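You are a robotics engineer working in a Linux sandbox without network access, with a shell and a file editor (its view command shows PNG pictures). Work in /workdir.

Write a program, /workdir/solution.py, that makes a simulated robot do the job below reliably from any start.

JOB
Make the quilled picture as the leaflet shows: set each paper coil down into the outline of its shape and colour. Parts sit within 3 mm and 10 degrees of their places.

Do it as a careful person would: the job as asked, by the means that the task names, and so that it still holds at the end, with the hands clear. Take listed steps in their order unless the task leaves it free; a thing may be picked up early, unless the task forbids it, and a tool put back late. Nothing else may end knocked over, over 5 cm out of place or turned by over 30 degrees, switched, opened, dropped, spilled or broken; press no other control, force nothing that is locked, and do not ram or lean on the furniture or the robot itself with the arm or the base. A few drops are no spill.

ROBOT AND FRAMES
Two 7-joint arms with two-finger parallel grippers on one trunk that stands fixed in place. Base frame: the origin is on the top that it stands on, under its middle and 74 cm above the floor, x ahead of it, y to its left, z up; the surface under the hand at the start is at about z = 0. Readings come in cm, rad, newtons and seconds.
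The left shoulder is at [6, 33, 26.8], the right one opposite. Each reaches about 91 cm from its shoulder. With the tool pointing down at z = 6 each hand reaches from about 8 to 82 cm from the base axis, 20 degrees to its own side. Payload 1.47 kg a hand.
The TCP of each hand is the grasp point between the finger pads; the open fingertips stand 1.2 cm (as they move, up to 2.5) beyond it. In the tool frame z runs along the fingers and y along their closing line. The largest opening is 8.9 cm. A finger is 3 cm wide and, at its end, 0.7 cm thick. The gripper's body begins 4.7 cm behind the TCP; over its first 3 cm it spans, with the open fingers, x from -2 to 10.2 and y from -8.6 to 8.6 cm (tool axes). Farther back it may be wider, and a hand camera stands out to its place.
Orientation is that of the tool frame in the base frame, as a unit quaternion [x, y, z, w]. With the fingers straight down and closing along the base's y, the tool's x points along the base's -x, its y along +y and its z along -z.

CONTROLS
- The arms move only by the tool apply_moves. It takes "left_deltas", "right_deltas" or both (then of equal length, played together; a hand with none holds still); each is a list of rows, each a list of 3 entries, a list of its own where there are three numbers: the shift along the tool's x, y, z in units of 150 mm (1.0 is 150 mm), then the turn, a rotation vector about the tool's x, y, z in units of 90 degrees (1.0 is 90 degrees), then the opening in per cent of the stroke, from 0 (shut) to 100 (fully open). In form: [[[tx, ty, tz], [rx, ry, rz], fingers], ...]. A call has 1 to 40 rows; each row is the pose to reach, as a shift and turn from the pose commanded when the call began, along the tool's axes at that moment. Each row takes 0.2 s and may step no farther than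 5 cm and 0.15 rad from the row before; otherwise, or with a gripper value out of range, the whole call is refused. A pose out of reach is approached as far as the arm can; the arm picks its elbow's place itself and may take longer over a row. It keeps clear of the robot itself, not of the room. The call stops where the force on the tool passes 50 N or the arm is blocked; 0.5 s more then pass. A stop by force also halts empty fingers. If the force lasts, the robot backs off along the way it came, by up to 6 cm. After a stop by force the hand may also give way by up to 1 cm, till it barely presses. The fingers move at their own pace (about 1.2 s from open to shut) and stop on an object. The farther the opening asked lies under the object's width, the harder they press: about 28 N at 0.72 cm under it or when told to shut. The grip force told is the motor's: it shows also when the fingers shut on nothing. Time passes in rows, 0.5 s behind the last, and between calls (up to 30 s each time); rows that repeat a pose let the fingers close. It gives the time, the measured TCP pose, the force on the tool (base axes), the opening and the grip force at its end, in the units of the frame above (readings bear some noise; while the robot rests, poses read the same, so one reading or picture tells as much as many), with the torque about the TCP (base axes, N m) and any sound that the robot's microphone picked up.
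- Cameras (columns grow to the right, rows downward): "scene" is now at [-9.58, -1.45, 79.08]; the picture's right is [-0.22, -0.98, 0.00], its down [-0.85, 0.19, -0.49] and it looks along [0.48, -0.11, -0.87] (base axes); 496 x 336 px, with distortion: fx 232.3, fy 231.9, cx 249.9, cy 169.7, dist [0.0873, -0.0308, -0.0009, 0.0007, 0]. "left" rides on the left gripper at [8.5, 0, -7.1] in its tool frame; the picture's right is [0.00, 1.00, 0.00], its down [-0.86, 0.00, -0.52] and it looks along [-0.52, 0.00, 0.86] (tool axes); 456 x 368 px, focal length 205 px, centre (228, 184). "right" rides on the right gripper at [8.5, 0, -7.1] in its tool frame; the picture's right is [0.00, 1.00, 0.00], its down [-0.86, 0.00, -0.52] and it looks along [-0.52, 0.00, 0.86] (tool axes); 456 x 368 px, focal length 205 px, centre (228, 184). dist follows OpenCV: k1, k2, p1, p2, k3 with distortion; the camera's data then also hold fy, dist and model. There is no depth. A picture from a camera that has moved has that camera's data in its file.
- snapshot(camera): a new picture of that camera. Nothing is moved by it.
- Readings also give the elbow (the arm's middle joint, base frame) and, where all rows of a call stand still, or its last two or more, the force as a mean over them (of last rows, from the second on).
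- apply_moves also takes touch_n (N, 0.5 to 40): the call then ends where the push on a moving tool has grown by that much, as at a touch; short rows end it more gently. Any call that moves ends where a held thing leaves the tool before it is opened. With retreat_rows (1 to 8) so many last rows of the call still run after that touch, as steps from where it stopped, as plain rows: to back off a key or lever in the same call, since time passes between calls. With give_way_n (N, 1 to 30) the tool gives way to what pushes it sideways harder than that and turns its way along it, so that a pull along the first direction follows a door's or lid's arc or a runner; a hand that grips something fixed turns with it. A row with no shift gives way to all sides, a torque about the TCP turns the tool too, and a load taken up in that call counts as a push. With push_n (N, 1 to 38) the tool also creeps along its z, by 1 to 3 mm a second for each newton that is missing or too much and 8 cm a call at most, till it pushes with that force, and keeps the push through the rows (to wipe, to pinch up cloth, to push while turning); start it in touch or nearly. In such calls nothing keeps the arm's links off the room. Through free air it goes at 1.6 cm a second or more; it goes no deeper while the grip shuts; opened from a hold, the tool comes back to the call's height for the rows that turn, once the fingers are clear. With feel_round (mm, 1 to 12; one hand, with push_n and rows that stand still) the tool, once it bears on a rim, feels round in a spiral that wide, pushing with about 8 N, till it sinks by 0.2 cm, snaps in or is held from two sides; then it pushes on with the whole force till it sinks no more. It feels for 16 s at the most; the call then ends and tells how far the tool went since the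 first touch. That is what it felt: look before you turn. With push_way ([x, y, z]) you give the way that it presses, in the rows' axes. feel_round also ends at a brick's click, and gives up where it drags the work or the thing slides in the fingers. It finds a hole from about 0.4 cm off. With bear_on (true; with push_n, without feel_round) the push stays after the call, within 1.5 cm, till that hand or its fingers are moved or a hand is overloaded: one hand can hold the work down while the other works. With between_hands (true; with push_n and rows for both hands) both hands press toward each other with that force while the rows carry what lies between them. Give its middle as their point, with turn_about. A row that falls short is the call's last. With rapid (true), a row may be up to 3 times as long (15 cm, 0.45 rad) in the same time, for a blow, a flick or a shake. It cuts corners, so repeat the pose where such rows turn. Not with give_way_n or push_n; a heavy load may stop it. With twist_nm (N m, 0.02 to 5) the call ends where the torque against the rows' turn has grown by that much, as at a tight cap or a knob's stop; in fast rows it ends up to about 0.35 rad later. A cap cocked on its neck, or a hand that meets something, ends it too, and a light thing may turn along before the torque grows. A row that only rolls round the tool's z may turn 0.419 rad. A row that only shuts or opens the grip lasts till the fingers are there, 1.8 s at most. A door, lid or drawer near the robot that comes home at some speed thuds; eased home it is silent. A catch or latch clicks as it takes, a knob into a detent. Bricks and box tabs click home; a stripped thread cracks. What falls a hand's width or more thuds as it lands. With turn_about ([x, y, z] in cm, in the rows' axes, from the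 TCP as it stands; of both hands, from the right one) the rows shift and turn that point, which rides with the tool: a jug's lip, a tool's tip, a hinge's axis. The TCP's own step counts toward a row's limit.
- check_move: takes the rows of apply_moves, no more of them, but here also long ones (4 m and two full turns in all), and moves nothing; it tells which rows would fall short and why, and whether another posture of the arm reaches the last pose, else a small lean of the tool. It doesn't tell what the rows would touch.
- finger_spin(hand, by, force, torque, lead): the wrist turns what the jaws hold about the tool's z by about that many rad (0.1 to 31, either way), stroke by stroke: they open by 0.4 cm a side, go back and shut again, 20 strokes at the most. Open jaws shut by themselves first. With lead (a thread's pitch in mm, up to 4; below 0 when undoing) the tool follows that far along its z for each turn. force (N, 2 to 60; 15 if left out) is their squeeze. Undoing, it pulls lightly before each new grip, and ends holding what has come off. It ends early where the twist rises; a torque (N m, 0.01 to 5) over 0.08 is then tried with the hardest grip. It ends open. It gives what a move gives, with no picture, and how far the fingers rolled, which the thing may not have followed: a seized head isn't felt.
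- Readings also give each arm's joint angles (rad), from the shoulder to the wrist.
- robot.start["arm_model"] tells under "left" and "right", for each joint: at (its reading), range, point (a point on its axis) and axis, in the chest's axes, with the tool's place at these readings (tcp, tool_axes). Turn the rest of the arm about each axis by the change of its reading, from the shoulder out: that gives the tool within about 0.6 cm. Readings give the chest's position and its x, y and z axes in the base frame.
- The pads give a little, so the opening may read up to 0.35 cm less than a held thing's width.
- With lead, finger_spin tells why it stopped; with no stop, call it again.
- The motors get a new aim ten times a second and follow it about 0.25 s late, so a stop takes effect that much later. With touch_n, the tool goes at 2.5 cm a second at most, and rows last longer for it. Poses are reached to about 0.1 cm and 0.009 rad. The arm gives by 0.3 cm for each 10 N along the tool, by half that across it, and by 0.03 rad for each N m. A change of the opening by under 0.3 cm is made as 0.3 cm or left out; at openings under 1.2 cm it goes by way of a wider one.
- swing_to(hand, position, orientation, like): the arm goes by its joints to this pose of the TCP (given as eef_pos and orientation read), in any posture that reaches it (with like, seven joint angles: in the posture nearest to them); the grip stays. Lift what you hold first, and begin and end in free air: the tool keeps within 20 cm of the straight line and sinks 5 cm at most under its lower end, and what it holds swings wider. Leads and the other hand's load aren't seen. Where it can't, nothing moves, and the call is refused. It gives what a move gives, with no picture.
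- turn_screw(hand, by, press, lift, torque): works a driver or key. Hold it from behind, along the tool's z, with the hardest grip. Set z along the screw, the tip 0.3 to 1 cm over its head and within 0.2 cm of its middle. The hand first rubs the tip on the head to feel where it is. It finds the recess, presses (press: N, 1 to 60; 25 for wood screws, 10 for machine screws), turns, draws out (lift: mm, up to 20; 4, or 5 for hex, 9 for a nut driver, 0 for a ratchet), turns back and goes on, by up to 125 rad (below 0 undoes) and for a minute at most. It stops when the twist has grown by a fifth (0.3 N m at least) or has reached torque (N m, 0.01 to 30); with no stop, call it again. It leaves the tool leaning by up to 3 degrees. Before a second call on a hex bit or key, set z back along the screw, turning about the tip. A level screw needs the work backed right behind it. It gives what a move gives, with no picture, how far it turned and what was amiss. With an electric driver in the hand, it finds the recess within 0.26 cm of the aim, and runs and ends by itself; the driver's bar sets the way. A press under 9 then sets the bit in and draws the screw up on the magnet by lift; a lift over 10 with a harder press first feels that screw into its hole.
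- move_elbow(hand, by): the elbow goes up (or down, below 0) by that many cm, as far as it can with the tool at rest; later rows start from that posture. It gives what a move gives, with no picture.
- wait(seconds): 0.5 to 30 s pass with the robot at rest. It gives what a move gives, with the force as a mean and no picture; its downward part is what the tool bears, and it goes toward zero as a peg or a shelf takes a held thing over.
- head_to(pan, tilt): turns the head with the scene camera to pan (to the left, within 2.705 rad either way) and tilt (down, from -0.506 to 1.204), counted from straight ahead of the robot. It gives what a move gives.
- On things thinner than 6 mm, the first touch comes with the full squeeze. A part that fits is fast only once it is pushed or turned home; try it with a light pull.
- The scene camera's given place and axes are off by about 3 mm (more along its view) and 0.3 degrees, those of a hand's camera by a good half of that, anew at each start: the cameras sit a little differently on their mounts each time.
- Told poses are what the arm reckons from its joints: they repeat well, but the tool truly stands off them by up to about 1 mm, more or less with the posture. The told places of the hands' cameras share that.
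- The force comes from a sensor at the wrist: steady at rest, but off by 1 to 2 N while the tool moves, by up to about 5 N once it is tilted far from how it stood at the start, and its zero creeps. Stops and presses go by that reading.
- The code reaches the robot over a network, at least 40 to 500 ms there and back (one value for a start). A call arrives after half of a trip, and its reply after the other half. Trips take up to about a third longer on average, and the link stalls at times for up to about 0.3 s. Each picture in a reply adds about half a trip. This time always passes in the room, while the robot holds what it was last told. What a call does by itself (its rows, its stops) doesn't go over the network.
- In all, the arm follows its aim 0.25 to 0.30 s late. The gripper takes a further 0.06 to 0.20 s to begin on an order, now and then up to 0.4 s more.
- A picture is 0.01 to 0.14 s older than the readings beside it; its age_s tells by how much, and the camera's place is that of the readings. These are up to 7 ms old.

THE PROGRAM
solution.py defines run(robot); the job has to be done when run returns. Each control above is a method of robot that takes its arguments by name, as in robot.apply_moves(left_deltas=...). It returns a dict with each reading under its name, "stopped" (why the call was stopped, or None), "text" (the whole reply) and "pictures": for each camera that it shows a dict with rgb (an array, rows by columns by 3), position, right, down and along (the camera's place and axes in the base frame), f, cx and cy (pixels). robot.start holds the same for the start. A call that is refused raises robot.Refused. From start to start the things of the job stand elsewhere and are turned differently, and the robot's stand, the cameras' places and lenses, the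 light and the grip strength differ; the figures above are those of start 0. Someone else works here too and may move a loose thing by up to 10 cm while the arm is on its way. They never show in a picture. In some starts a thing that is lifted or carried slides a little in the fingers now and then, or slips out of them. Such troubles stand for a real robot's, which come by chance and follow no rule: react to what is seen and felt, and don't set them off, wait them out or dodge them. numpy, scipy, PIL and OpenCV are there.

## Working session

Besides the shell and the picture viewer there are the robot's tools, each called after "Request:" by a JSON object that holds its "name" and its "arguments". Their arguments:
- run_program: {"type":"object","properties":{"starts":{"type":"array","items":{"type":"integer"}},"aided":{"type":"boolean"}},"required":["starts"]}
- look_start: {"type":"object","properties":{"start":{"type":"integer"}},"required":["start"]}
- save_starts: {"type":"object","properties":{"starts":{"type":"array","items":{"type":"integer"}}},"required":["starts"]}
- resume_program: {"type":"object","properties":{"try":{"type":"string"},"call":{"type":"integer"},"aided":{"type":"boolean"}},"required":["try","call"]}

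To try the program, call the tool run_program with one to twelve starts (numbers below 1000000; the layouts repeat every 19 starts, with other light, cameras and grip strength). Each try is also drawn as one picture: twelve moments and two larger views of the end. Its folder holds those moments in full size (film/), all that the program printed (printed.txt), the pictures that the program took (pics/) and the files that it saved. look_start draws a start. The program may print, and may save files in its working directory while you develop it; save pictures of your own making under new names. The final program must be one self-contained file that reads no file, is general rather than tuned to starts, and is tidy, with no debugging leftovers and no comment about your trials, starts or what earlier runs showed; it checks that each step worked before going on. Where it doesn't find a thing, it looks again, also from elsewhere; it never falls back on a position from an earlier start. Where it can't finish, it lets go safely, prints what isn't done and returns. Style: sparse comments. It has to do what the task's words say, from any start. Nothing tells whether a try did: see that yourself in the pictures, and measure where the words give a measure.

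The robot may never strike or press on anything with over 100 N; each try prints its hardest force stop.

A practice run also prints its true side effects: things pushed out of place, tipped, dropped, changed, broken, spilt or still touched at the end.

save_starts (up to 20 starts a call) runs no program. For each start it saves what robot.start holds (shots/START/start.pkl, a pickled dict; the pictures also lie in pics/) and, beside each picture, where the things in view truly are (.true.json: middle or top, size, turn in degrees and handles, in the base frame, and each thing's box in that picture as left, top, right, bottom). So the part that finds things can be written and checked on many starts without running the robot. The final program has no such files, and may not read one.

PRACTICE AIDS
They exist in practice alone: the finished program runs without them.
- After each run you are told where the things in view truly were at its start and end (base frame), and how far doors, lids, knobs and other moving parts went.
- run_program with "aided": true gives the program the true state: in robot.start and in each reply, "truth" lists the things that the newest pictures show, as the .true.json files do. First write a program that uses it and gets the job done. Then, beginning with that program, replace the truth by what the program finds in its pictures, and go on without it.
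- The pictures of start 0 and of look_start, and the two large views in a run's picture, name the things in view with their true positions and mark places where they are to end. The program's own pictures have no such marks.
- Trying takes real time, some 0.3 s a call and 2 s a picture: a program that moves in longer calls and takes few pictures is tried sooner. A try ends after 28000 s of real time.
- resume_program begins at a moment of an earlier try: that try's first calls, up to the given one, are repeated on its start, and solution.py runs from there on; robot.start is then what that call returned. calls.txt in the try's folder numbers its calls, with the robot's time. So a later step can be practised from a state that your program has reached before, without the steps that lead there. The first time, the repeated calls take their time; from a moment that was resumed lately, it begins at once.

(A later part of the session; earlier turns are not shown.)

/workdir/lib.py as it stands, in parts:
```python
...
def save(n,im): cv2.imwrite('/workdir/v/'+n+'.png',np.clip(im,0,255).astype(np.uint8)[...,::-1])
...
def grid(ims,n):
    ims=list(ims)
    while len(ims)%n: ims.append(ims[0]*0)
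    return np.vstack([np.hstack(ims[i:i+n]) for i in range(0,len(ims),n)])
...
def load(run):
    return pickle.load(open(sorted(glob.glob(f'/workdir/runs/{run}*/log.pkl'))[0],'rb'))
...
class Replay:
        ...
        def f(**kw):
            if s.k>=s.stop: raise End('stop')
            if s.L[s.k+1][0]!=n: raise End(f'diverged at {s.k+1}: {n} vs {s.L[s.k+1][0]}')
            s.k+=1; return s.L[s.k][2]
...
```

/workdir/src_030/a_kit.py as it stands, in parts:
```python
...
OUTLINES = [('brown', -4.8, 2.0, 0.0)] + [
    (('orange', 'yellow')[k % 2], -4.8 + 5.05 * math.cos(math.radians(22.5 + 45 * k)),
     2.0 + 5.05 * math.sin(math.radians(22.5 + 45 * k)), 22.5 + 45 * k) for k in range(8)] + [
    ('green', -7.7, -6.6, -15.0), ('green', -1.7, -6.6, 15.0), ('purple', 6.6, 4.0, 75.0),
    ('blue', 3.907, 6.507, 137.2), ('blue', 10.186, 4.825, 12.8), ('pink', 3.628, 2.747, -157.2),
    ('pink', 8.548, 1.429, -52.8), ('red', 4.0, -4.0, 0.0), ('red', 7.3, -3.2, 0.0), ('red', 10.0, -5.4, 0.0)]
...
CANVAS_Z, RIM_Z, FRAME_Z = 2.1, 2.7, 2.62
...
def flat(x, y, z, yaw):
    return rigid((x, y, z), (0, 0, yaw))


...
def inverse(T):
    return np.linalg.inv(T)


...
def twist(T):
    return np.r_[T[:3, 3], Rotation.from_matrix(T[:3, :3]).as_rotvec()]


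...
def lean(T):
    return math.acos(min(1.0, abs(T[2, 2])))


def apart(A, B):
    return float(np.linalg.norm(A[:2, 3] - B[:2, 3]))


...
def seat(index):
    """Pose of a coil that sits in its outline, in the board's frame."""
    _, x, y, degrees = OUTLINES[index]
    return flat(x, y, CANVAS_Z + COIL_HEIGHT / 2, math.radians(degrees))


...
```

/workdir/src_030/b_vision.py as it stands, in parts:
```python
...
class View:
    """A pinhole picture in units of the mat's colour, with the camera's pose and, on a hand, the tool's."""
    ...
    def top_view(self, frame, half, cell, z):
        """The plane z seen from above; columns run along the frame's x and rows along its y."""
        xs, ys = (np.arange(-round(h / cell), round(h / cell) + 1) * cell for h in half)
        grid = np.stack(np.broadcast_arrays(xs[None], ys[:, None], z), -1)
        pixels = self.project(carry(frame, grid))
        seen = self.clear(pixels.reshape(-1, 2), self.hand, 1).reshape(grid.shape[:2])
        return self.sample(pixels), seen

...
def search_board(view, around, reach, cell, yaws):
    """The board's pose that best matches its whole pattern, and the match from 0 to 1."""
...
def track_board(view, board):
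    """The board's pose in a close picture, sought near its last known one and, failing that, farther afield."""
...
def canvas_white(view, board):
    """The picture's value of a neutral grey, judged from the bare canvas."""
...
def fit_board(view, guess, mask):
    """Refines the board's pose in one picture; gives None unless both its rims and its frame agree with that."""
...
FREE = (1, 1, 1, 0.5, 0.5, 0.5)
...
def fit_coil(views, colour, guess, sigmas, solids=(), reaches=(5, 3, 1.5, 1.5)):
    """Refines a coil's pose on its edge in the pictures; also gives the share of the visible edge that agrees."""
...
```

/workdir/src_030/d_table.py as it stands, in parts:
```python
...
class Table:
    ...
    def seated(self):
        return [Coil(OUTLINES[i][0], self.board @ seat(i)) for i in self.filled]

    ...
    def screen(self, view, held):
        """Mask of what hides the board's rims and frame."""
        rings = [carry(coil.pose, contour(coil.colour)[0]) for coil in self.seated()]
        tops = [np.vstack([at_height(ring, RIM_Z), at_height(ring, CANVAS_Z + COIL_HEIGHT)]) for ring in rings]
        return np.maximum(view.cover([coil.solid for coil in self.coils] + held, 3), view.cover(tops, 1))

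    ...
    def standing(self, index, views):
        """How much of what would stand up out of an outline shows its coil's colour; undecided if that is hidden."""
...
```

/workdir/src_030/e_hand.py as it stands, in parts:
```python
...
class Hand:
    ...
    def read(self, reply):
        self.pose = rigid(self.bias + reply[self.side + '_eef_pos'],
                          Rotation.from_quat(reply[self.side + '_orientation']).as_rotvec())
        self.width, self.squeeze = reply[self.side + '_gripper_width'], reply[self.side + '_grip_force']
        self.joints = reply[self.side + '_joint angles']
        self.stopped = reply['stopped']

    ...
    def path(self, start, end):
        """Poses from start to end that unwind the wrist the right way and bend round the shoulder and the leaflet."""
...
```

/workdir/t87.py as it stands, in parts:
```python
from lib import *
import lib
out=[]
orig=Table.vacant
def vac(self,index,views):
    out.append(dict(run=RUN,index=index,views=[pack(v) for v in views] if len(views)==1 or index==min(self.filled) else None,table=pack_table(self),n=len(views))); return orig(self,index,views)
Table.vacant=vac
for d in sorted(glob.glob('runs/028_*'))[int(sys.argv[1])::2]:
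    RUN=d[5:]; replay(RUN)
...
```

View /workdir/runs/030_start105/film.png

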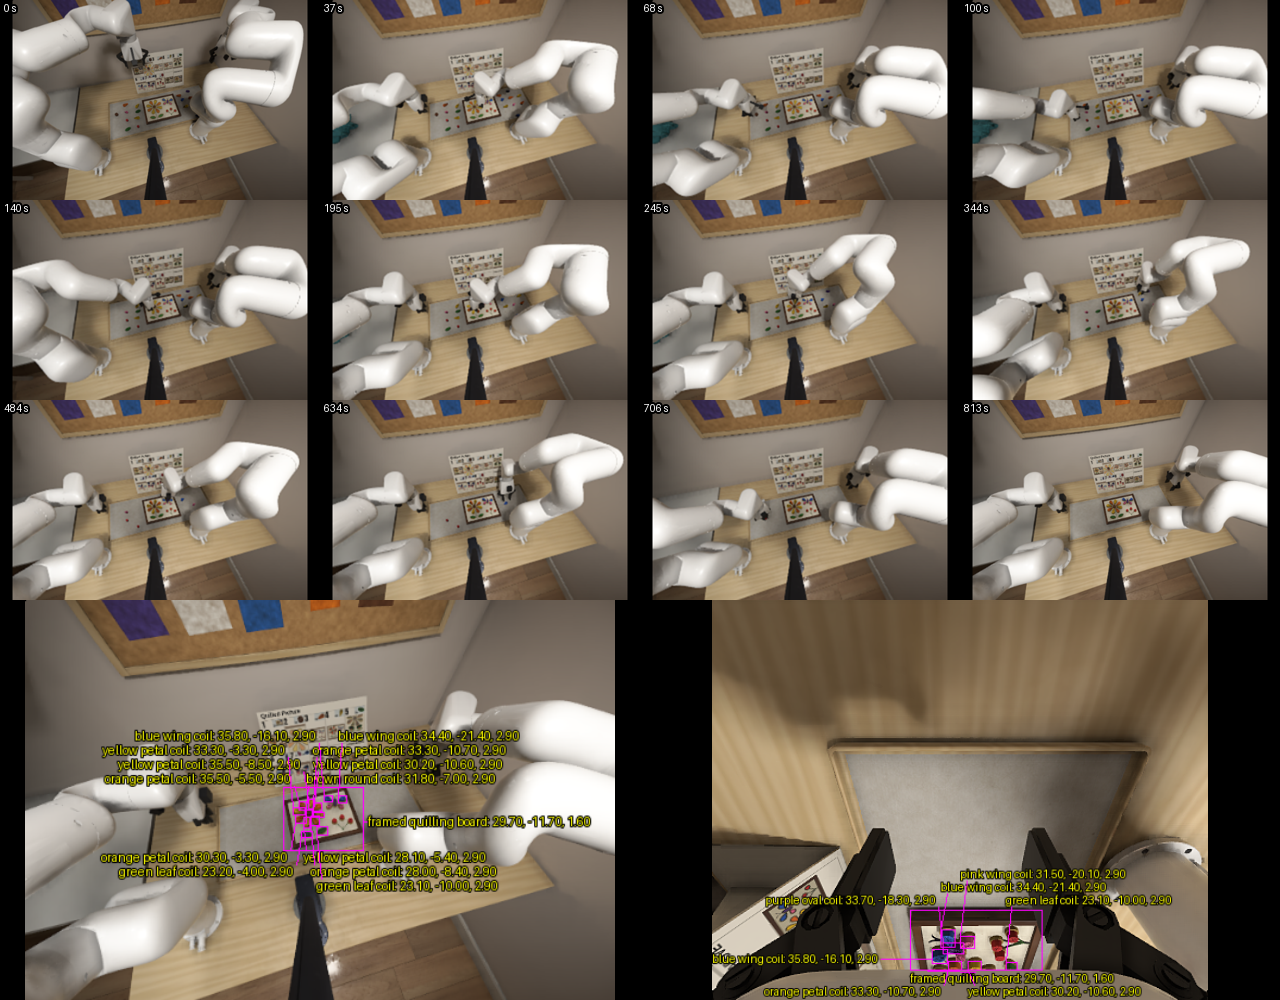

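```bash
cd /workdir; cat > endchk.py <<'E'
from lib import *
from PIL import Image
ims=[]
for d in sorted(glob.glob('runs/'+sys.argv[1]+'_*')):
    fs=sorted(glob.glob(d+'/pics/*.json'),key=lambda f:int(os.path.basename(f).split('_')[0]))[-3:]
    P=[dict(json.load(open(f)),rgb=np.array(Image.open(f[:-4]+'png').convert('RGB'))) for f in fs]
    V=[];B=None
    for p in P:
        v=View(p,np.median(p['rgb']),opening=7.0)
        if B is None:
            B,m=search_board(v,v.tool[:2,3],8,0.3,np.radians(np.arange(0,360,4)))
        B=track_board(v,B); w=canvas_white(v,B); V.append((p,w,B))
    w=np.median([x[1] for x in V if x[1] is not None],0); T=Table(B,None); T.filled=set(range(19)); views=[]
    for p,_,b in V:
        v=View(p,w,opening=7.0); T.board=b; f=fit_board(v,b,T.screen(v,[]))
        if f is not None: v.camera=inverse(f)@v.camera; views.append(v)
    T.board=np.eye(4); worst={}
    for i in range(19):
        c=OUTLINES[i][0]; others=[x.solid for x in T.seated() if apart(x.pose,seat(i))>0.1]
        p,a=fit_coil(views,c,seat(i),FREE,others,reaches=(3,2,1.5,1.5)); e=twist(inverse(seat(i))@p)
        worst[i]=(np.linalg.norm(e[:3])*10,math.degrees(lean(p)),abs(math.degrees(e[5])),a,T.standing(i,views))
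    W=np.array([worst[i] for i in range(14,19)]); A=np.array(list(worst.values()))
    print(d[5:],len(views),'pink/red: off %.1f mm tilt %.1f yaw %.1f agree %.2f standing %.2f'%(*W[:,:3].max(0),*W[:,3:].min(0)),'| all: %.1f mm %.1f %.1f'%tuple(A[:,:3].max(0)))
    v=min(views,key=lambda v:abs(v.camera[0,3]-6.5)-0.3*abs(v.camera[1,3]))
    v=max(views,key=lambda v:v.top_view(flat(6.8,1,0,0),(5.5,8),0.2,3)[1].mean())
    top,_=v.top_view(flat(6.8,1,0,0),(5.5,8),0.042,3.0); im=np.ascontiguousarray(np.clip(np.clip(top[::-1],0,9)**0.7*200,0,255).astype(np.uint8))
    cv2.putText(im,d.split('start')[1],(3,15),0,0.5,(0,0,0),1); ims.append(im)
save('a',grid(ims,6))
E
python3 endchk.py 030
```

```text
030_start100 3 pink/red: off 5.4 mm tilt 15.8 yaw 1.7 agree 0.50 standing 0.41 | all: 5.4 mm 17.6 2.2
030_start101 3 pink/red: off 6.6 mm tilt 18.4 yaw 0.5 agree 0.54 standing 0.57 | all: 6.6 mm 18.4 2.2
030_start102 3 pink/red: off 5.8 mm tilt 10.9 yaw 1.3 agree 0.61 standing 0.69 | all: 5.8 mm 15.3 2.5
030_start103 3 pink/red: off 6.4 mm tilt 20.5 yaw 0.7 agree 0.55 standing 0.61 | all: 6.4 mm 20.5 6.1
030_start104 3 pink/red: off 6.7 mm tilt 19.9 yaw 5.2 agree 0.52 standing 0.51 | all: 6.7 mm 19.9 5.2
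030_start105 3 pink/red: off 5.1 mm tilt 15.2 yaw 1.3 agree 0.59 standing 0.57 | all: 5.1 mm 15.5 2.1
030_start106 3 pink/red: off 6.0 mm tilt 15.3 yaw 1.2 agree 0.61 standing 0.75 | all: 6.0 mm 15.3 3.0
030_start107 3 pink/red: off 1.4 mm tilt 10.3 yaw 1.2 agree 0.54 standing 0.54 | all: 1.9 mm 15.3 3.4
030_start108 3 pink/red: off 2.4 mm tilt 7.1 yaw 1.4 agree 0.59 standing 0.68 | all: 4.6 mm 7.1 2.5
030_start109 3 pink/red: off 5.4 mm tilt 11.9 yaw 1.2 agree 0.61 standing 0.65 | all: 5.4 mm 18.7 2.1
030_start110 3 pink/red: off 6.0 mm tilt 10.9 yaw 1.8 agree 0.58 standing 0.63 | all: 6.0 mm 13.4 2.7
030_start111 3 pink/red: off 6.5 mm tilt 18.3 yaw 0.1 agree 0.54 standing 0.64 | all: 6.5 mm 18.3 1.6
```

View /workdir/v/a.png

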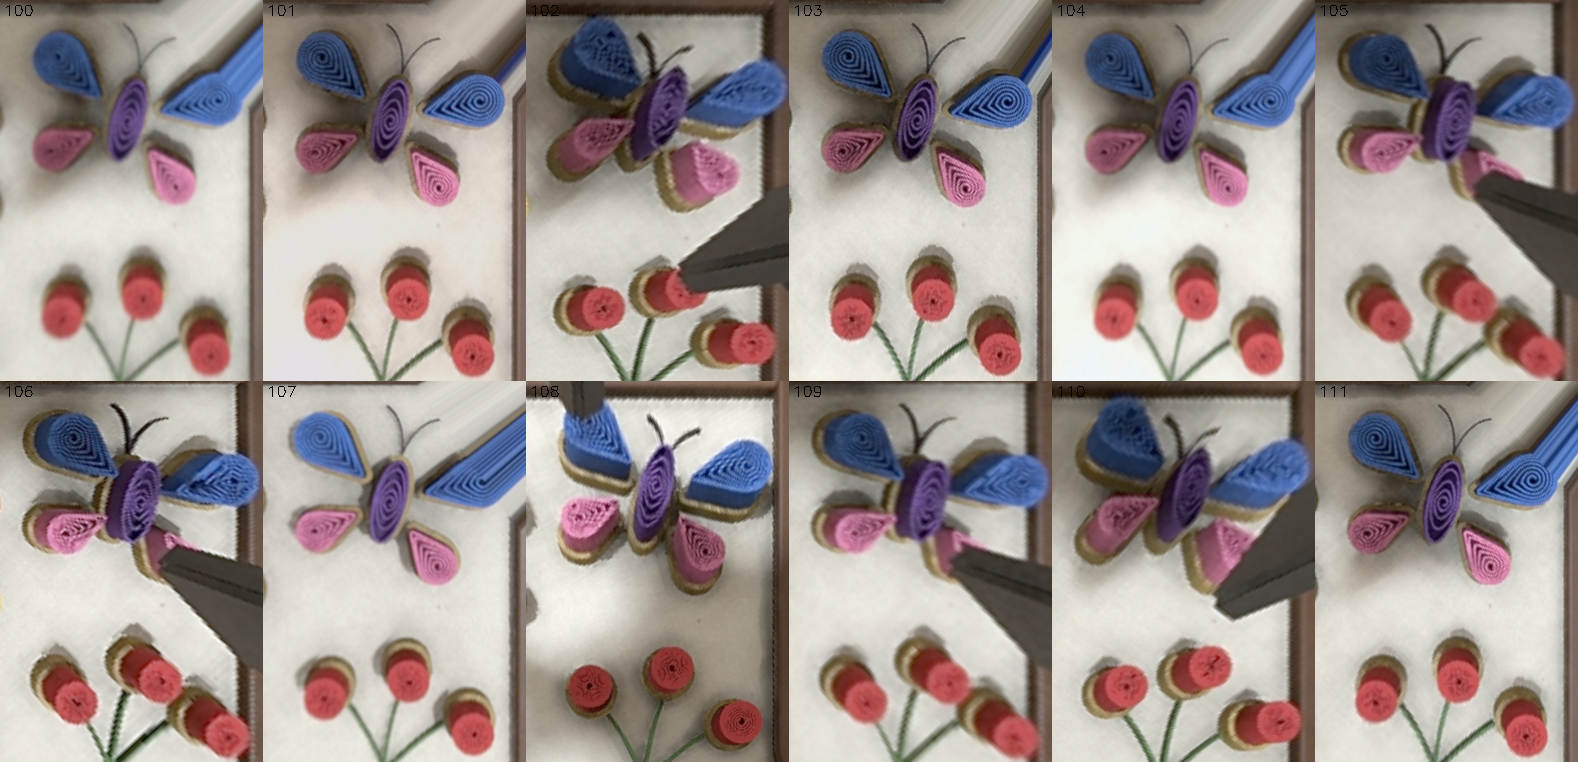

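```bash
cd /workdir; python3 - <<'E'
s=open('endchk.py').read()
s=s.replace("ims=[]\n","""ims=[]
import lib
_p=prism
def upper(c):
    q=_p(c).copy(); q[:,2]=np.maximum(q[:,2],RIM_Z-2.9); return q
lib.prism=upper
""",1)
s=s.replace("A=np.array(list(worst.values()))","A=np.array([worst[i] for i in range(14)])").replace("| all:","| listed in truth:")
open('endchk.py','w').write(s)
E
python3 endchk.py 030
```

```text
030_start100 3 pink/red: off 1.1 mm tilt 12.6 yaw 3.2 agree 0.65 standing 0.41 | listed in truth: 2.4 mm 19.8 2.8
030_start101 3 pink/red: off 1.8 mm tilt 9.3 yaw 2.9 agree 0.65 standing 0.57 | listed in truth: 1.3 mm 15.0 4.0
030_start102 3 pink/red: off 1.5 mm tilt 7.9 yaw 0.6 agree 0.77 standing 0.70 | listed in truth: 1.5 mm 17.0 3.3
030_start103 3 pink/red: off 1.5 mm tilt 7.6 yaw 1.8 agree 0.63 standing 0.61 | listed in truth: 1.6 mm 15.0 5.8
030_start104 3 pink/red: off 2.3 mm tilt 14.2 yaw 2.6 agree 0.60 standing 0.51 | listed in truth: 1.5 mm 12.8 2.5
030_start105 3 pink/red: off 1.0 mm tilt 6.8 yaw 0.5 agree 0.75 standing 0.57 | listed in truth: 2.1 mm 16.3 2.7
030_start106 3 pink/red: off 1.5 mm tilt 3.1 yaw 0.8 agree 0.79 standing 0.74 | listed in truth: 1.4 mm 11.8 2.8
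030_start107 3 pink/red: off 1.3 mm tilt 8.3 yaw 0.6 agree 0.68 standing 0.54 | listed in truth: 2.2 mm 16.3 2.7
030_start108 3 pink/red: off 1.2 mm tilt 5.4 yaw 0.7 agree 0.76 standing 0.68 | listed in truth: 2.0 mm 8.3 2.6
030_start109 3 pink/red: off 1.1 mm tilt 6.8 yaw 1.6 agree 0.77 standing 0.65 | listed in truth: 1.6 mm 12.3 3.2
030_start110 3 pink/red: off 1.0 mm tilt 5.7 yaw 1.8 agree 0.79 standing 0.63 | listed in truth: 1.8 mm 10.7 3.5
030_start111 3 pink/red: off 1.1 mm tilt 7.8 yaw 2.3 agree 0.73 standing 0.64 | listed in truth: 1.7 mm 12.1 4.8
```

Request:
{"name": "run_program", "arguments": {"starts": [112,113,114,115,116,117,118,2001,30002,400003,555555,987654]}}

```text
start 112: the program ran to its end; ended at 488 s after 374 calls; force stops 0; side effects: none; picture: runs/031_start112/film.png
truly, at the start (base frame, cm): framed quilling board middle [34.4, -14.5, 1.6], turned -89.0 degrees; brown round coil middle [37.5, 19.5, 1.3], turned -93.0 degrees; orange petal coil middle [31.4, -48.4, 1.3], turned 114.0 degrees; yellow petal coil middle [47.2, 5.1, 1.3], turned 78.0 degrees; orange petal coil middle [44.3, 12.3, 1.3], turned 108.0 degrees; yellow petal coil middle [33.5, 4.9, 1.3], turned 176.0 degrees; orange petal coil middle [38.1, -41.1, 1.3], turned 90.0 degrees; yellow petal coil middle [38.2, -48.3, 1.3], turned -81.0 degrees; orange petal coil middle [46.2, -30.4, 1.3], turned -5.0 degrees; yellow petal coil middle [31.3, -34.0, 1.3], turned -87.0 degrees; green leaf coil middle [38.4, 3.3, 1.3], turned 78.0 degrees; green leaf coil middle [23.9, 12.1, 1.3], turned -70.0 degrees; purple oval coil middle [44.9, -41.1, 1.3], turned 69.0 degrees; blue wing coil middle [36.2, -35.1, 1.3], turned -140.0 degrees; pink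 wing coil middle [37.5, 12.3, 1.3], turned -103.0 degrees; pink wing coil middle [31.3, -41.2, 1.3], turned 110.0 degrees
truly, at the end (base frame, cm): framed quilling board middle [34.4, -14.5, 1.6], turned -89.0 degrees; brown round coil middle [36.4, -9.7, 2.9], turned 176.0 degrees; orange petal coil middle [38.0, -13.3, 2.9], turned -67.0 degrees; yellow petal coil middle [35.0, -13.4, 2.9], turned -112.0 degrees; orange petal coil middle [34.8, -6.0, 2.9], turned 114.0 degrees; yellow petal coil middle [32.7, -8.2, 2.9], turned 158.0 degrees; orange petal coil middle [32.8, -11.2, 2.9], turned -157.0 degrees; yellow petal coil middle [40.1, -11.1, 2.9], turned -22.0 degrees; orange petal coil middle [40.1, -8.1, 2.9], turned 25.0 degrees; yellow petal coil middle [37.9, -6.0, 2.9], turned 71.0 degrees; green leaf coil middle [27.8, -6.8, 2.9], turned 75.0 degrees; green leaf coil middle [27.8, -12.9, 2.9], turned -74.0 degrees; purple oval coil middle [38.5, -21.0, 2.9], turned 165.0 degrees; blue wing coil middle [39.2, -24.0, 2.9], turned -77.0 degrees; blue wing coil middle [40.6, -18.8, 2.9], turned 48.0 degrees; pink wing coil middle [36.2, -22.7, 2.9], turned -142.0 degrees
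All coils sit in their outlines.

start 113: the program ran to its end; ended at 550 s after 402 calls; force stops 0; side effects: none; picture: runs/031_start113/film.png
truly, at the start (base frame, cm): framed quilling board middle [34.5, -14.6, 1.6], turned -90.0 degrees; brown round coil middle [37.8, 19.3, 1.3], turned -93.0 degrees; orange petal coil middle [31.3, -48.6, 1.3], turned 114.0 degrees; yellow petal coil middle [44.6, 4.9, 1.3], turned -70.0 degrees; orange petal coil middle [44.6, 12.1, 1.3], turned 107.0 degrees; yellow petal coil middle [31.0, 4.8, 1.3], turned -95.0 degrees; orange petal coil middle [38.0, -41.3, 1.3], turned 90.0 degrees; yellow petal coil middle [38.1, -48.5, 1.3], turned -81.0 degrees; orange petal coil middle [43.4, -34.6, 1.3], turned 128.0 degrees; yellow petal coil middle [31.2, -34.2, 1.3], turned -87.0 degrees; green leaf coil middle [39.4, 4.4, 1.3], turned -52.0 degrees; green leaf coil middle [24.2, 12.0, 1.3], turned -71.0 degrees; purple oval coil middle [44.8, -41.3, 1.3], turned 68.0 degrees; blue wing coil middle [21.3, -43.6, 1.3], turned 121.0 degrees; blue wing coil middle [38.0, -34.1, 1.3], turned 109.0 degrees; pink wing coil middle [37.8, 12.1, 1.3], turned -103.0 degrees
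truly, at the end (base frame, cm): framed quilling board middle [34.5, -14.7, 1.6], turned -90.0 degrees; brown round coil middle [36.5, -9.8, 2.9], turned -123.0 degrees; orange petal coil middle [35.0, -6.1, 2.9], turned 113.0 degrees; yellow petal coil middle [38.0, -6.2, 2.9], turned 68.0 degrees; orange petal coil middle [40.2, -8.3, 2.9], turned 22.0 degrees; yellow petal coil middle [32.9, -8.3, 2.9], turned 157.0 degrees; orange petal coil middle [38.1, -13.5, 2.9], turned -67.0 degrees; yellow petal coil middle [35.1, -13.5, 2.9], turned -112.0 degrees; orange petal coil middle [32.8, -11.4, 2.9], turned -157.0 degrees; yellow petal coil middle [40.3, -11.4, 2.9], turned -22.0 degrees; green leaf coil middle [27.9, -7.0, 2.9], turned -105.0 degrees; green leaf coil middle [27.9, -13.0, 2.9], turned -75.0 degrees; purple oval coil middle [38.5, -21.2, 2.9], turned 166.0 degrees; blue wing coil middle [40.7, -19.0, 2.9], turned 47.0 degrees; blue wing coil middle [39.2, -24.2, 2.9], turned -76.0 degrees; pink wing coil middle [36.3, -22.9, 2.9], turned -142.0 degrees
All coils sit in their outlines.

start 114: the program ran to its end; ended at 627 s after 447 calls; force stops 0; side effects: none; picture: runs/031_start114/film.png
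truly, at the start (base frame, cm): framed quilling board middle [34.5, -6.1, 1.6], turned -92.0 degrees; brown round coil middle [38.9, 27.7, 1.3], turned -95.0 degrees; orange petal coil middle [30.1, -39.9, 1.3], turned 112.0 degrees; yellow petal coil middle [42.7, 12.4, 1.3], turned 93.0 degrees; orange petal coil middle [45.5, 20.3, 1.3], turned 106.0 degrees; yellow petal coil middle [31.7, 13.5, 1.3], turned -97.0 degrees; orange petal coil middle [37.1, -32.9, 1.3], turned 88.0 degrees; yellow petal coil middle [36.9, -40.1, 1.3], turned -83.0 degrees; orange petal coil middle [48.3, -9.8, 1.3], turned -118.0 degrees; yellow petal coil middle [46.8, -23.6, 1.3], turned 6.0 degrees; green leaf coil middle [38.5, 13.3, 1.3], turned 77.0 degrees; green leaf coil middle [25.1, 20.9, 1.3], turned -73.0 degrees; purple oval coil middle [43.9, -33.1, 1.3], turned 67.0 degrees; blue wing coil middle [34.8, -23.5, 1.3], turned -176.0 degrees; pink wing coil middle [38.7, 20.5, 1.3], turned -105.0 degrees; pink wing coil middle [30.3, -32.7, 1.3], turned 108.0 degrees
truly, at the end (base frame, cm): framed quilling board middle [34.5, -6.1, 1.6], turned -92.0 degrees; brown round coil middle [36.6, -1.3, 2.9], turned -107.0 degrees; orange petal coil middle [35.2, 2.4, 2.9], turned 111.0 degrees; yellow petal coil middle [38.3, 2.3, 2.9], turned 66.0 degrees; orange petal coil middle [40.4, 0.1, 2.9], turned 21.0 degrees; yellow petal coil middle [35.0, -4.9, 2.9], turned -114.0 degrees; orange petal coil middle [32.9, -2.8, 2.9], turned -159.0 degrees; yellow petal coil middle [40.3, -3.0, 2.9], turned -24.0 degrees; orange petal coil middle [38.1, -5.1, 2.9], turned -69.0 degrees; yellow petal coil middle [33.0, 0.3, 2.9], turned 155.0 degrees; green leaf coil middle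 [28.1, 1.9, 2.9], turned 73.0 degrees; green leaf coil middle [28.0, -4.2, 2.9], turned -77.0 degrees; purple oval coil middle [38.3, -12.8, 2.9], turned 163.0 degrees; blue wing coil middle [40.5, -10.6, 2.9], turned 46.0 degrees; blue wing coil middle [38.8, -15.8, 2.9], turned -79.0 degrees; pink wing coil middle [36.0, -14.4, 2.9], turned -145.0 degrees
All coils sit in their outlines.

start 115: the program ran to its end; ended at 582 s after 447 calls; force stops 0; side effects: none; picture: runs/031_start115/film.png
truly, at the start (base frame, cm): framed quilling board middle [35.4, 7.0, 1.6], turned -90.0 degrees; brown round coil middle [39.1, 40.9, 1.3], turned -94.0 degrees; orange petal coil middle [31.7, -26.9, 1.3], turned 113.0 degrees; yellow petal coil middle [49.4, 20.1, 1.3], turned 114.0 degrees; orange petal coil middle [45.8, 33.6, 1.3], turned 107.0 degrees; yellow petal coil middle [32.1, 26.5, 1.3], turned -96.0 degrees; orange petal coil middle [38.5, -19.7, 1.3], turned 89.0 degrees; yellow petal coil middle [38.5, -26.9, 1.3], turned -82.0 degrees; orange petal coil middle [45.4, -12.6, 1.3], turned 68.0 degrees; yellow petal coil middle [31.8, -12.5, 1.3], turned -88.0 degrees; green leaf coil middle [38.9, 26.5, 1.3], turned 78.0 degrees; green leaf coil middle [25.4, 33.8, 1.3], turned -72.0 degrees; purple oval coil middle [45.3, -19.8, 1.3], turned 68.0 degrees; blue wing coil middle [13.4, -23.6, 0.8], turned 24.0 degrees; blue wing coil middle [37.2, -14.4, 1.3], turned -60.0 degrees; pink wing coil middle [39.0, 33.7, 1.3], turned -104.0 degrees
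truly, at the end (base frame, cm): framed quilling board middle [35.4, 7.0, 1.6], turned -90.0 degrees; brown round coil middle [37.4, 11.8, 2.9], turned 176.0 degrees; orange petal coil middle [33.7, 10.3, 2.9], turned -158.0 degrees; yellow petal coil middle [33.7, 13.4, 2.9], turned 157.0 degrees; orange petal coil middle [41.1, 13.3, 2.9], turned 22.0 degrees; yellow petal coil middle [35.9, 8.1, 2.9], turned -113.0 degrees; orange petal coil middle [38.9, 8.1, 2.9], turned -68.0 degrees; yellow petal coil middle [38.9, 15.5, 2.9], turned 68.0 degrees; orange petal coil middle [35.9, 15.6, 2.9], turned 112.0 degrees; yellow petal coil middle [41.1, 10.2, 2.9], turned -20.0 degrees; green leaf coil middle [28.8, 14.8, 2.9], turned 74.0 degrees; green leaf coil middle [28.8, 8.8, 2.9], turned 104.0 degrees; purple oval coil middle [39.3, 0.4, 2.9], turned 165.0 degrees; blue wing coil middle [41.5, 2.7, 2.9], turned 49.0 degrees; blue wing coil middle [39.9, -2.6, 2.9], turned -77.0 degrees; pink wing coil middle [37.1, -1.2, 2.9], turned -143.0 degrees
All coils sit in their outlines.

start 116: the program ran to its end; ended at 575 s after 424 calls; force stops 0; side effects: none; picture: runs/031_start116/film.png
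truly, at the start (base frame, cm): framed quilling board middle [30.1, -4.7, 1.6], turned -91.0 degrees; brown round coil middle [33.8, 29.2, 1.3], turned -94.0 degrees; orange petal coil middle [26.3, -38.5, 1.3], turned 113.0 degrees; yellow petal coil middle [40.5, 14.7, 1.3], turned -71.0 degrees; orange petal coil middle [40.5, 21.9, 1.3], turned 107.0 degrees; yellow petal coil middle [26.9, 14.9, 1.3], turned -96.0 degrees; orange petal coil middle [33.2, -31.4, 1.3], turned 89.0 degrees; yellow petal coil middle [33.1, -38.6, 1.3], turned -82.0 degrees; orange petal coil middle [43.6, -24.5, 1.3], turned 118.0 degrees; yellow petal coil middle [26.4, -24.1, 1.3], turned -88.0 degrees; green leaf coil middle [33.7, 14.8, 1.3], turned 78.0 degrees; green leaf coil middle [20.1, 22.1, 1.3], turned -72.0 degrees; purple oval coil middle [40.0, -31.5, 1.3], turned 68.0 degrees; blue wing coil middle [20.0, -26.9, 1.3], turned -170.0 degrees; blue wing coil middle [33.2, -24.2, 1.3], turned 108.0 degrees; pink wing coil middle [33.7, 22.0, 1.3], turned -104.0 degrees
truly, at the end (base frame, cm): framed quilling board middle [30.1, -4.7, 1.6], turned -91.0 degrees; brown round coil middle [32.1, 0.1, 2.9], turned -125.0 degrees; orange petal coil middle [33.6, -3.6, 2.9], turned -68.0 degrees; yellow petal coil middle [33.7, 3.8, 2.9], turned 67.0 degrees; orange petal coil middle [35.8, 1.6, 2.9], turned 21.0 degrees; yellow petal coil middle [28.5, 1.7, 2.9], turned 157.0 degrees; orange petal coil middle [28.3, -1.4, 2.9], turned -158.0 degrees; yellow petal coil middle [30.5, -3.5, 2.9], turned -115.0 degrees; orange petal coil middle [30.6, 3.9, 2.9], turned 112.0 degrees; yellow petal coil middle [35.8, -1.4, 2.9], turned -23.0 degrees; green leaf coil middle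 [23.5, 3.1, 2.9], turned 74.0 degrees; green leaf coil middle [23.5, -2.9, 2.9], turned 104.0 degrees; purple oval coil middle [34.0, -11.3, 2.9], turned 164.0 degrees; blue wing coil middle [34.7, -14.4, 2.9], turned -78.0 degrees; blue wing coil middle [36.1, -9.1, 2.9], turned 46.0 degrees; pink wing coil middle [31.7, -13.0, 2.9], turned -143.0 degrees
All coils sit in their outlines.

start 117: the program ran to its end; ended at 615 s after 481 calls; force stops 0; side effects: none; picture: runs/031_start117/film.png
truly, at the start (base frame, cm): framed quilling board middle [34.5, 6.0, 1.6], turned -90.0 degrees; brown round coil middle [37.9, 39.9, 1.3], turned -93.0 degrees; orange petal coil middle [31.1, -27.9, 1.3], turned 114.0 degrees; yellow petal coil middle [42.0, 24.8, 1.3], turned 141.0 degrees; orange petal coil middle [44.7, 32.7, 1.3], turned 107.0 degrees; yellow petal coil middle [31.1, 25.5, 1.3], turned -95.0 degrees; orange petal coil middle [37.9, -20.7, 1.3], turned 90.0 degrees; yellow petal coil middle [37.9, -27.9, 1.3], turned -81.0 degrees; orange petal coil middle [47.2, -11.4, 1.3], turned 38.0 degrees; yellow petal coil middle [32.7, -13.7, 1.3], turned -79.0 degrees; green leaf coil middle [35.9, 26.8, 1.3], turned 98.0 degrees; green leaf coil middle [24.3, 32.7, 1.3], turned -71.0 degrees; purple oval coil middle [44.7, -20.7, 1.3], turned 68.0 degrees; blue wing coil middle [22.0, -17.0, 1.3], turned -23.0 degrees; blue wing coil middle [37.9, -13.5, 1.3], turned 109.0 degrees; pink wing coil middle [37.9, 32.7, 1.3], turned -104.0 degrees
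truly, at the end (base frame, cm): framed quilling board middle [34.5, 6.0, 1.6], turned -90.0 degrees; brown round coil middle [36.5, 10.9, 2.9], turned -103.0 degrees; orange petal coil middle [32.9, 9.3, 2.9], turned -157.0 degrees; yellow petal coil middle [32.9, 12.4, 2.9], turned 157.0 degrees; orange petal coil middle [40.2, 12.3, 2.9], turned 23.0 degrees; yellow petal coil middle [35.0, 7.1, 2.9], turned -112.0 degrees; orange petal coil middle [35.0, 14.5, 2.9], turned 112.0 degrees; yellow petal coil middle [38.0, 14.5, 2.9], turned 68.0 degrees; orange petal coil middle [38.1, 7.1, 2.9], turned -67.0 degrees; yellow petal coil middle [40.2, 9.2, 2.9], turned -22.0 degrees; green leaf coil middle [28.0, 13.7, 2.9], turned 75.0 degrees; green leaf coil middle [27.9, 7.7, 2.9], turned -75.0 degrees; purple oval coil middle [38.5, -0.6, 2.9], turned 166.0 degrees; blue wing coil middle [39.2, -3.6, 2.9], turned -78.0 degrees; blue wing coil middle [40.7, 1.7, 2.9], turned 48.0 degrees; pink wing coil middle [36.2, -2.3, 2.9], turned -143.0 degrees
All coils sit in their outlines.

start 118: the program ran to its end; ended at 637 s after 455 calls; force stops 0; side effects: none; picture: runs/031_start118/film.png
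truly, at the start (base frame, cm): framed quilling board middle [29.9, 5.7, 1.6], turned -91.0 degrees; brown round coil middle [33.9, 39.5, 1.3], turned -94.0 degrees; orange petal coil middle [26.0, -28.2, 1.3], turned 113.0 degrees; yellow petal coil middle [38.8, 24.3, 1.3], turned -116.0 degrees; orange petal coil middle [40.6, 32.2, 1.3], turned 106.0 degrees; yellow petal coil middle [28.0, 26.7, 1.3], turned 43.0 degrees; orange petal coil middle [32.9, -21.1, 1.3], turned 89.0 degrees; yellow petal coil middle [32.8, -28.3, 1.3], turned -82.0 degrees; orange petal coil middle [26.7, -15.5, 1.3], turned 125.0 degrees; yellow petal coil middle [43.8, 6.3, 1.3], turned 101.0 degrees; green leaf coil middle [43.8, 13.8, 1.3], turned 102.0 degrees; green leaf coil middle [20.2, 32.5, 1.3], turned -72.0 degrees; purple oval coil middle [39.7, -21.2, 1.3], turned 67.0 degrees; blue wing coil middle [18.0, -26.2, 1.3], turned 66.0 degrees; blue wing coil middle [33.4, -15.6, 1.3], turned -62.0 degrees; pink wing coil middle [33.8, 32.3, 1.3], turned -105.0 degrees
truly, at the end (base frame, cm): framed quilling board middle [29.9, 5.7, 1.6], turned -91.0 degrees; brown round coil middle [32.1, 10.4, 2.9], turned 174.0 degrees; orange petal coil middle [33.5, 6.7, 2.9], turned -69.0 degrees; yellow petal coil middle [30.4, 6.8, 2.9], turned -113.0 degrees; orange petal coil middle [35.7, 11.9, 2.9], turned 21.0 degrees; yellow petal coil middle [33.6, 14.1, 2.9], turned 67.0 degrees; orange petal coil middle [30.5, 14.1, 2.9], turned 112.0 degrees; yellow petal coil middle [35.7, 8.9, 2.9], turned -23.0 degrees; orange petal coil middle [28.3, 9.0, 2.9], turned -158.0 degrees; yellow petal coil middle [28.4, 12.0, 2.9], turned 156.0 degrees; green leaf coil middle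 [23.4, 13.4, 2.9], turned 74.0 degrees; green leaf coil middle [23.4, 7.5, 2.9], turned -76.0 degrees; purple oval coil middle [33.8, -1.0, 2.9], turned 164.0 degrees; blue wing coil middle [36.0, 1.3, 2.9], turned 46.0 degrees; blue wing coil middle [34.5, -4.0, 2.9], turned -79.0 degrees; pink wing coil middle [31.6, -2.6, 2.9], turned -144.0 degrees
All coils sit in their outlines.

start 2001: the program ran to its end; ended at 645 s after 444 calls; force stops 0; side effects: none; picture: runs/031_start2001/film.png
truly, at the start (base frame, cm): framed quilling board middle [34.5, 1.0, 1.6], turned -90.0 degrees; brown round coil middle [37.9, 34.9, 1.3], turned -93.0 degrees; orange petal coil middle [31.1, -32.9, 1.3], turned 114.0 degrees; yellow petal coil middle [44.7, 20.5, 1.3], turned -70.0 degrees; orange petal coil middle [44.7, 27.7, 1.3], turned 107.0 degrees; yellow petal coil middle [31.1, 20.5, 1.3], turned -95.0 degrees; orange petal coil middle [37.9, -25.7, 1.3], turned 90.0 degrees; yellow petal coil middle [37.9, -32.9, 1.3], turned -81.0 degrees; orange petal coil middle [46.8, -20.6, 1.3], turned -152.0 degrees; yellow petal coil middle [31.1, -18.5, 1.3], turned -87.0 degrees; green leaf coil middle [40.2, 21.3, 1.3], turned 91.0 degrees; green leaf coil middle [24.3, 27.7, 1.3], turned -71.0 degrees; purple oval coil middle [44.7, -25.7, 1.3], turned 68.0 degrees; blue wing coil middle [8.1, -17.2, 0.8], turned -87.0 degrees; blue wing coil middle [36.5, -20.3, 1.3], turned -31.0 degrees; pink wing coil middle [37.9, 27.7, 1.3], turned -104.0 degrees
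truly, at the end (base frame, cm): framed quilling board middle [34.5, 1.0, 1.6], turned -90.0 degrees; brown round coil middle [36.5, 5.8, 2.9], turned 179.0 degrees; orange petal coil middle [32.8, 4.3, 2.9], turned -157.0 degrees; yellow petal coil middle [38.1, 9.4, 2.9], turned 67.0 degrees; orange petal coil middle [34.9, 9.5, 2.9], turned 113.0 degrees; yellow petal coil middle [32.8, 7.3, 2.9], turned 157.0 degrees; orange petal coil middle [40.1, 7.4, 2.9], turned 23.0 degrees; yellow petal coil middle [40.2, 4.4, 2.9], turned -22.0 degrees; orange petal coil middle [38.1, 2.2, 2.9], turned -67.0 degrees; yellow petal coil middle [35.0, 2.2, 2.9], turned -112.0 degrees; green leaf coil middle [27.9, 8.7, 2.9], turned 74.0 degrees; green leaf coil middle [27.9, 2.7, 2.9], turned 104.0 degrees; purple oval coil middle [38.6, -5.6, 2.9], turned 165.0 degrees; blue wing coil middle [39.2, -8.6, 2.9], turned -77.0 degrees; blue wing coil middle [40.7, -3.3, 2.9], turned 47.0 degrees; pink wing coil middle [37.5, -3.0, 2.9], turned 113.0 degrees
All coils sit in their outlines.

start 30002: the program ran to its end; ended at 589 s after 441 calls; force stops 0; side effects: none; picture: runs/031_start30002/film.png
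truly, at the start (base frame, cm): framed quilling board middle [35.4, 7.0, 1.6], turned -90.0 degrees; brown round coil middle [39.0, 40.9, 1.3], turned -94.0 degrees; orange petal coil middle [31.7, -26.8, 1.3], turned 113.0 degrees; yellow petal coil middle [49.4, 20.1, 1.3], turned 114.0 degrees; orange petal coil middle [45.8, 33.6, 1.3], turned 107.0 degrees; yellow petal coil middle [32.1, 26.6, 1.3], turned -96.0 degrees; orange petal coil middle [38.5, -19.7, 1.3], turned 89.0 degrees; yellow petal coil middle [38.5, -26.9, 1.3], turned -82.0 degrees; orange petal coil middle [45.4, -12.6, 1.3], turned 68.0 degrees; yellow petal coil middle [31.8, -12.4, 1.3], turned -88.0 degrees; green leaf coil middle [38.9, 26.5, 1.3], turned 78.0 degrees; green leaf coil middle [25.4, 33.8, 1.3], turned -71.0 degrees; purple oval coil middle [45.3, -19.8, 1.3], turned 68.0 degrees; blue wing coil middle [13.4, -23.6, 0.8], turned 24.0 degrees; blue wing coil middle [37.2, -14.4, 1.3], turned -60.0 degrees; pink wing coil middle [39.0, 33.7, 1.3], turned -104.0 degrees
truly, at the end (base frame, cm): framed quilling board middle [35.4, 7.0, 1.6], turned -90.0 degrees; brown round coil middle [37.5, 11.8, 2.9], turned 175.0 degrees; orange petal coil middle [33.8, 10.3, 2.9], turned -158.0 degrees; yellow petal coil middle [33.8, 13.4, 2.9], turned 157.0 degrees; orange petal coil middle [41.1, 13.3, 2.9], turned 21.0 degrees; yellow petal coil middle [35.8, 8.2, 2.9], turned -113.0 degrees; orange petal coil middle [38.9, 8.1, 2.9], turned -68.0 degrees; yellow petal coil middle [39.0, 15.5, 2.9], turned 67.0 degrees; orange petal coil middle [35.9, 15.5, 2.9], turned 111.0 degrees; yellow petal coil middle [41.1, 10.2, 2.9], turned -21.0 degrees; green leaf coil middle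 [28.8, 14.8, 2.9], turned 74.0 degrees; green leaf coil middle [28.8, 8.8, 2.9], turned 105.0 degrees; purple oval coil middle [39.4, 0.4, 2.9], turned 163.0 degrees; blue wing coil middle [41.5, 2.7, 2.9], turned 47.0 degrees; blue wing coil middle [40.0, -2.6, 2.9], turned -78.0 degrees; pink wing coil middle [37.1, -1.2, 2.9], turned -143.0 degrees
All coils sit in their outlines.

start 400003: the program ran to its end; ended at 581 s after 424 calls; force stops 0; side effects: none; picture: runs/031_start400003/film.png
truly, at the start (base frame, cm): framed quilling board middle [34.5, -4.0, 1.6], turned -90.0 degrees; brown round coil middle [37.9, 29.9, 1.3], turned -93.0 degrees; orange petal coil middle [31.1, -37.9, 1.3], turned 114.0 degrees; yellow petal coil middle [45.8, 17.0, 1.3], turned 3.0 degrees; orange petal coil middle [44.7, 22.7, 1.3], turned 107.0 degrees; yellow petal coil middle [30.5, 16.5, 1.3], turned -63.0 degrees; orange petal coil middle [37.9, -30.7, 1.3], turned 90.0 degrees; yellow petal coil middle [37.9, -37.9, 1.3], turned -81.0 degrees; orange petal coil middle [47.9, -18.3, 1.3], turned -94.0 degrees; yellow petal coil middle [32.6, -21.5, 1.3], turned 166.0 degrees; green leaf coil middle [36.6, 16.5, 1.3], turned -33.0 degrees; green leaf coil middle [24.3, 22.7, 1.3], turned -71.0 degrees; purple oval coil middle [44.7, -30.7, 1.3], turned 68.0 degrees; blue wing coil middle [41.0, -25.0, 1.3], turned -116.0 degrees; pink wing coil middle [37.9, 22.7, 1.3], turned -104.0 degrees; pink wing coil middle [31.1, -30.7, 1.3], turned 110.0 degrees
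truly, at the end (base frame, cm): framed quilling board middle [34.5, -4.0, 1.6], turned -90.0 degrees; brown round coil middle [36.5, 0.8, 2.9], turned -103.0 degrees; orange petal coil middle [38.0, -2.9, 2.9], turned -68.0 degrees; yellow petal coil middle [38.0, 4.5, 2.9], turned 67.0 degrees; orange petal coil middle [35.0, 4.5, 2.9], turned 113.0 degrees; yellow petal coil middle [35.0, -2.9, 2.9], turned -112.0 degrees; orange petal coil middle [32.9, -0.7, 2.9], turned -158.0 degrees; yellow petal coil middle [40.2, -0.7, 2.9], turned -23.0 degrees; orange petal coil middle [40.3, 2.3, 2.9], turned 23.0 degrees; yellow petal coil middle [32.9, 2.4, 2.9], turned 157.0 degrees; green leaf coil middle [27.9, -2.4, 2.9], turned -75.0 degrees; green leaf coil middle [27.9, 3.7, 2.9], turned -105.0 degrees; purple oval coil middle [38.5, -10.6, 2.9], turned 165.0 degrees; blue wing coil middle [40.6, -8.4, 2.9], turned 47.0 degrees; blue wing coil middle [39.2, -13.6, 2.9], turned -77.0 degrees; pink wing coil middle [36.2, -12.3, 2.9], turned -143.0 degrees
All coils sit in their outlines.

start 555555: the program ran to its end; ended at 686 s after 456 calls; force stops 0; side effects: none; picture: runs/031_start555555/film.png
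truly, at the start (base frame, cm): framed quilling board middle [34.6, -7.3, 1.6], turned -91.0 degrees; brown round coil middle [38.4, 26.6, 1.3], turned -94.0 degrees; yellow petal coil middle [45.0, 12.1, 1.3], turned -71.0 degrees; orange petal coil middle [45.1, 19.3, 1.3], turned 107.0 degrees; yellow petal coil middle [31.4, 12.3, 1.3], turned -96.0 degrees; orange petal coil middle [37.7, -34.0, 1.3], turned 89.0 degrees; yellow petal coil middle [37.6, -41.2, 1.3], turned -82.0 degrees; orange petal coil middle [48.3, -2.8, 1.3], turned -82.0 degrees; yellow petal coil middle [31.0, -26.7, 1.3], turned -88.0 degrees; green leaf coil middle [39.5, 9.7, 1.3], turned -71.0 degrees; green leaf coil middle [24.7, 19.6, 1.3], turned -72.0 degrees; purple oval coil middle [44.5, -34.1, 1.3], turned 68.0 degrees; blue wing coil middle [25.5, -29.6, 1.3], turned -113.0 degrees; blue wing coil middle [36.8, -23.7, 1.3], turned -150.0 degrees; pink wing coil middle [38.3, 19.4, 1.3], turned -104.0 degrees; red berry coil middle [31.5, 19.5, 1.3], turned 65.0 degrees
truly, at the end (base frame, cm): framed quilling board middle [34.6, -7.3, 1.6], turned -91.0 degrees; brown round coil middle [36.7, -2.5, 2.9], turned -85.0 degrees; orange petal coil middle [35.2, 1.3, 2.9], turned 112.0 degrees; yellow petal coil middle [33.0, -0.9, 2.9], turned 157.0 degrees; orange petal coil middle [40.5, -1.0, 2.9], turned 22.0 degrees; yellow petal coil middle [35.2, -6.1, 2.9], turned -113.0 degrees; orange petal coil middle [33.0, -4.0, 2.9], turned -156.0 degrees; yellow petal coil middle [38.3, 1.2, 2.9], turned 68.0 degrees; orange petal coil middle [38.2, -6.2, 2.9], turned -68.0 degrees; yellow petal coil middle [40.4, -4.1, 2.9], turned -21.0 degrees; green leaf coil middle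 [28.0, -5.5, 2.9], turned -75.0 degrees; green leaf coil middle [28.1, 0.5, 2.9], turned -105.0 degrees; purple oval coil middle [38.6, -13.9, 2.9], turned 165.0 degrees; blue wing coil middle [40.7, -11.6, 2.9], turned 45.0 degrees; blue wing coil middle [39.3, -17.0, 2.9], turned -78.0 degrees; pink wing coil middle [36.4, -15.6, 2.9], turned -143.0 degrees
All coils sit in their outlines.

start 987654: the program ran to its end; ended at 590 s after 457 calls; force stops 0; side effects: none; picture: runs/031_start987654/film.png
truly, at the start (base frame, cm): framed quilling board middle [34.5, -4.0, 1.6], turned -90.0 degrees; brown round coil middle [37.9, 29.9, 1.3], turned -93.0 degrees; orange petal coil middle [31.1, -37.9, 1.3], turned 114.0 degrees; yellow petal coil middle [45.8, 17.0, 1.3], turned 3.0 degrees; orange petal coil middle [44.7, 22.7, 1.3], turned 107.0 degrees; yellow petal coil middle [30.5, 16.5, 1.3], turned -63.0 degrees; orange petal coil middle [37.9, -30.7, 1.3], turned 90.0 degrees; yellow petal coil middle [37.9, -37.9, 1.3], turned -81.0 degrees; orange petal coil middle [47.9, -18.3, 1.3], turned -94.0 degrees; yellow petal coil middle [32.6, -21.5, 1.3], turned 166.0 degrees; green leaf coil middle [36.6, 16.5, 1.3], turned -33.0 degrees; green leaf coil middle [24.3, 22.7, 1.3], turned -71.0 degrees; purple oval coil middle [44.7, -30.7, 1.3], turned 68.0 degrees; blue wing coil middle [22.6, -39.8, 1.3], turned 98.0 degrees; blue wing coil middle [41.0, -25.0, 1.3], turned -116.0 degrees; pink wing coil middle [37.9, 22.7, 1.3], turned -104.0 degrees
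truly, at the end (base frame, cm): framed quilling board middle [34.5, -4.0, 1.6], turned -90.0 degrees; brown round coil middle [36.5, 0.9, 2.9], turned -103.0 degrees; orange petal coil middle [34.9, 4.4, 2.9], turned 113.0 degrees; yellow petal coil middle [38.0, 4.4, 2.9], turned 68.0 degrees; orange petal coil middle [40.2, 2.4, 2.9], turned 22.0 degrees; yellow petal coil middle [35.0, -2.9, 2.9], turned -113.0 degrees; orange petal coil middle [32.9, -0.8, 2.9], turned -157.0 degrees; yellow petal coil middle [40.3, -0.8, 2.9], turned -23.0 degrees; orange petal coil middle [38.1, -2.9, 2.9], turned -68.0 degrees; yellow petal coil middle [32.8, 2.3, 2.9], turned 158.0 degrees; green leaf coil middle [27.9, -2.4, 2.9], turned -75.0 degrees; green leaf coil middle [27.9, 3.7, 2.9], turned -105.0 degrees; purple oval coil middle [38.5, -10.6, 2.9], turned 165.0 degrees; blue wing coil middle [40.6, -8.3, 2.9], turned 47.0 degrees; blue wing coil middle [39.2, -13.6, 2.9], turned -77.0 degrees; pink wing coil middle [36.3, -12.2, 2.9], turned -143.0 degrees
All coils sit in their outlines.
```

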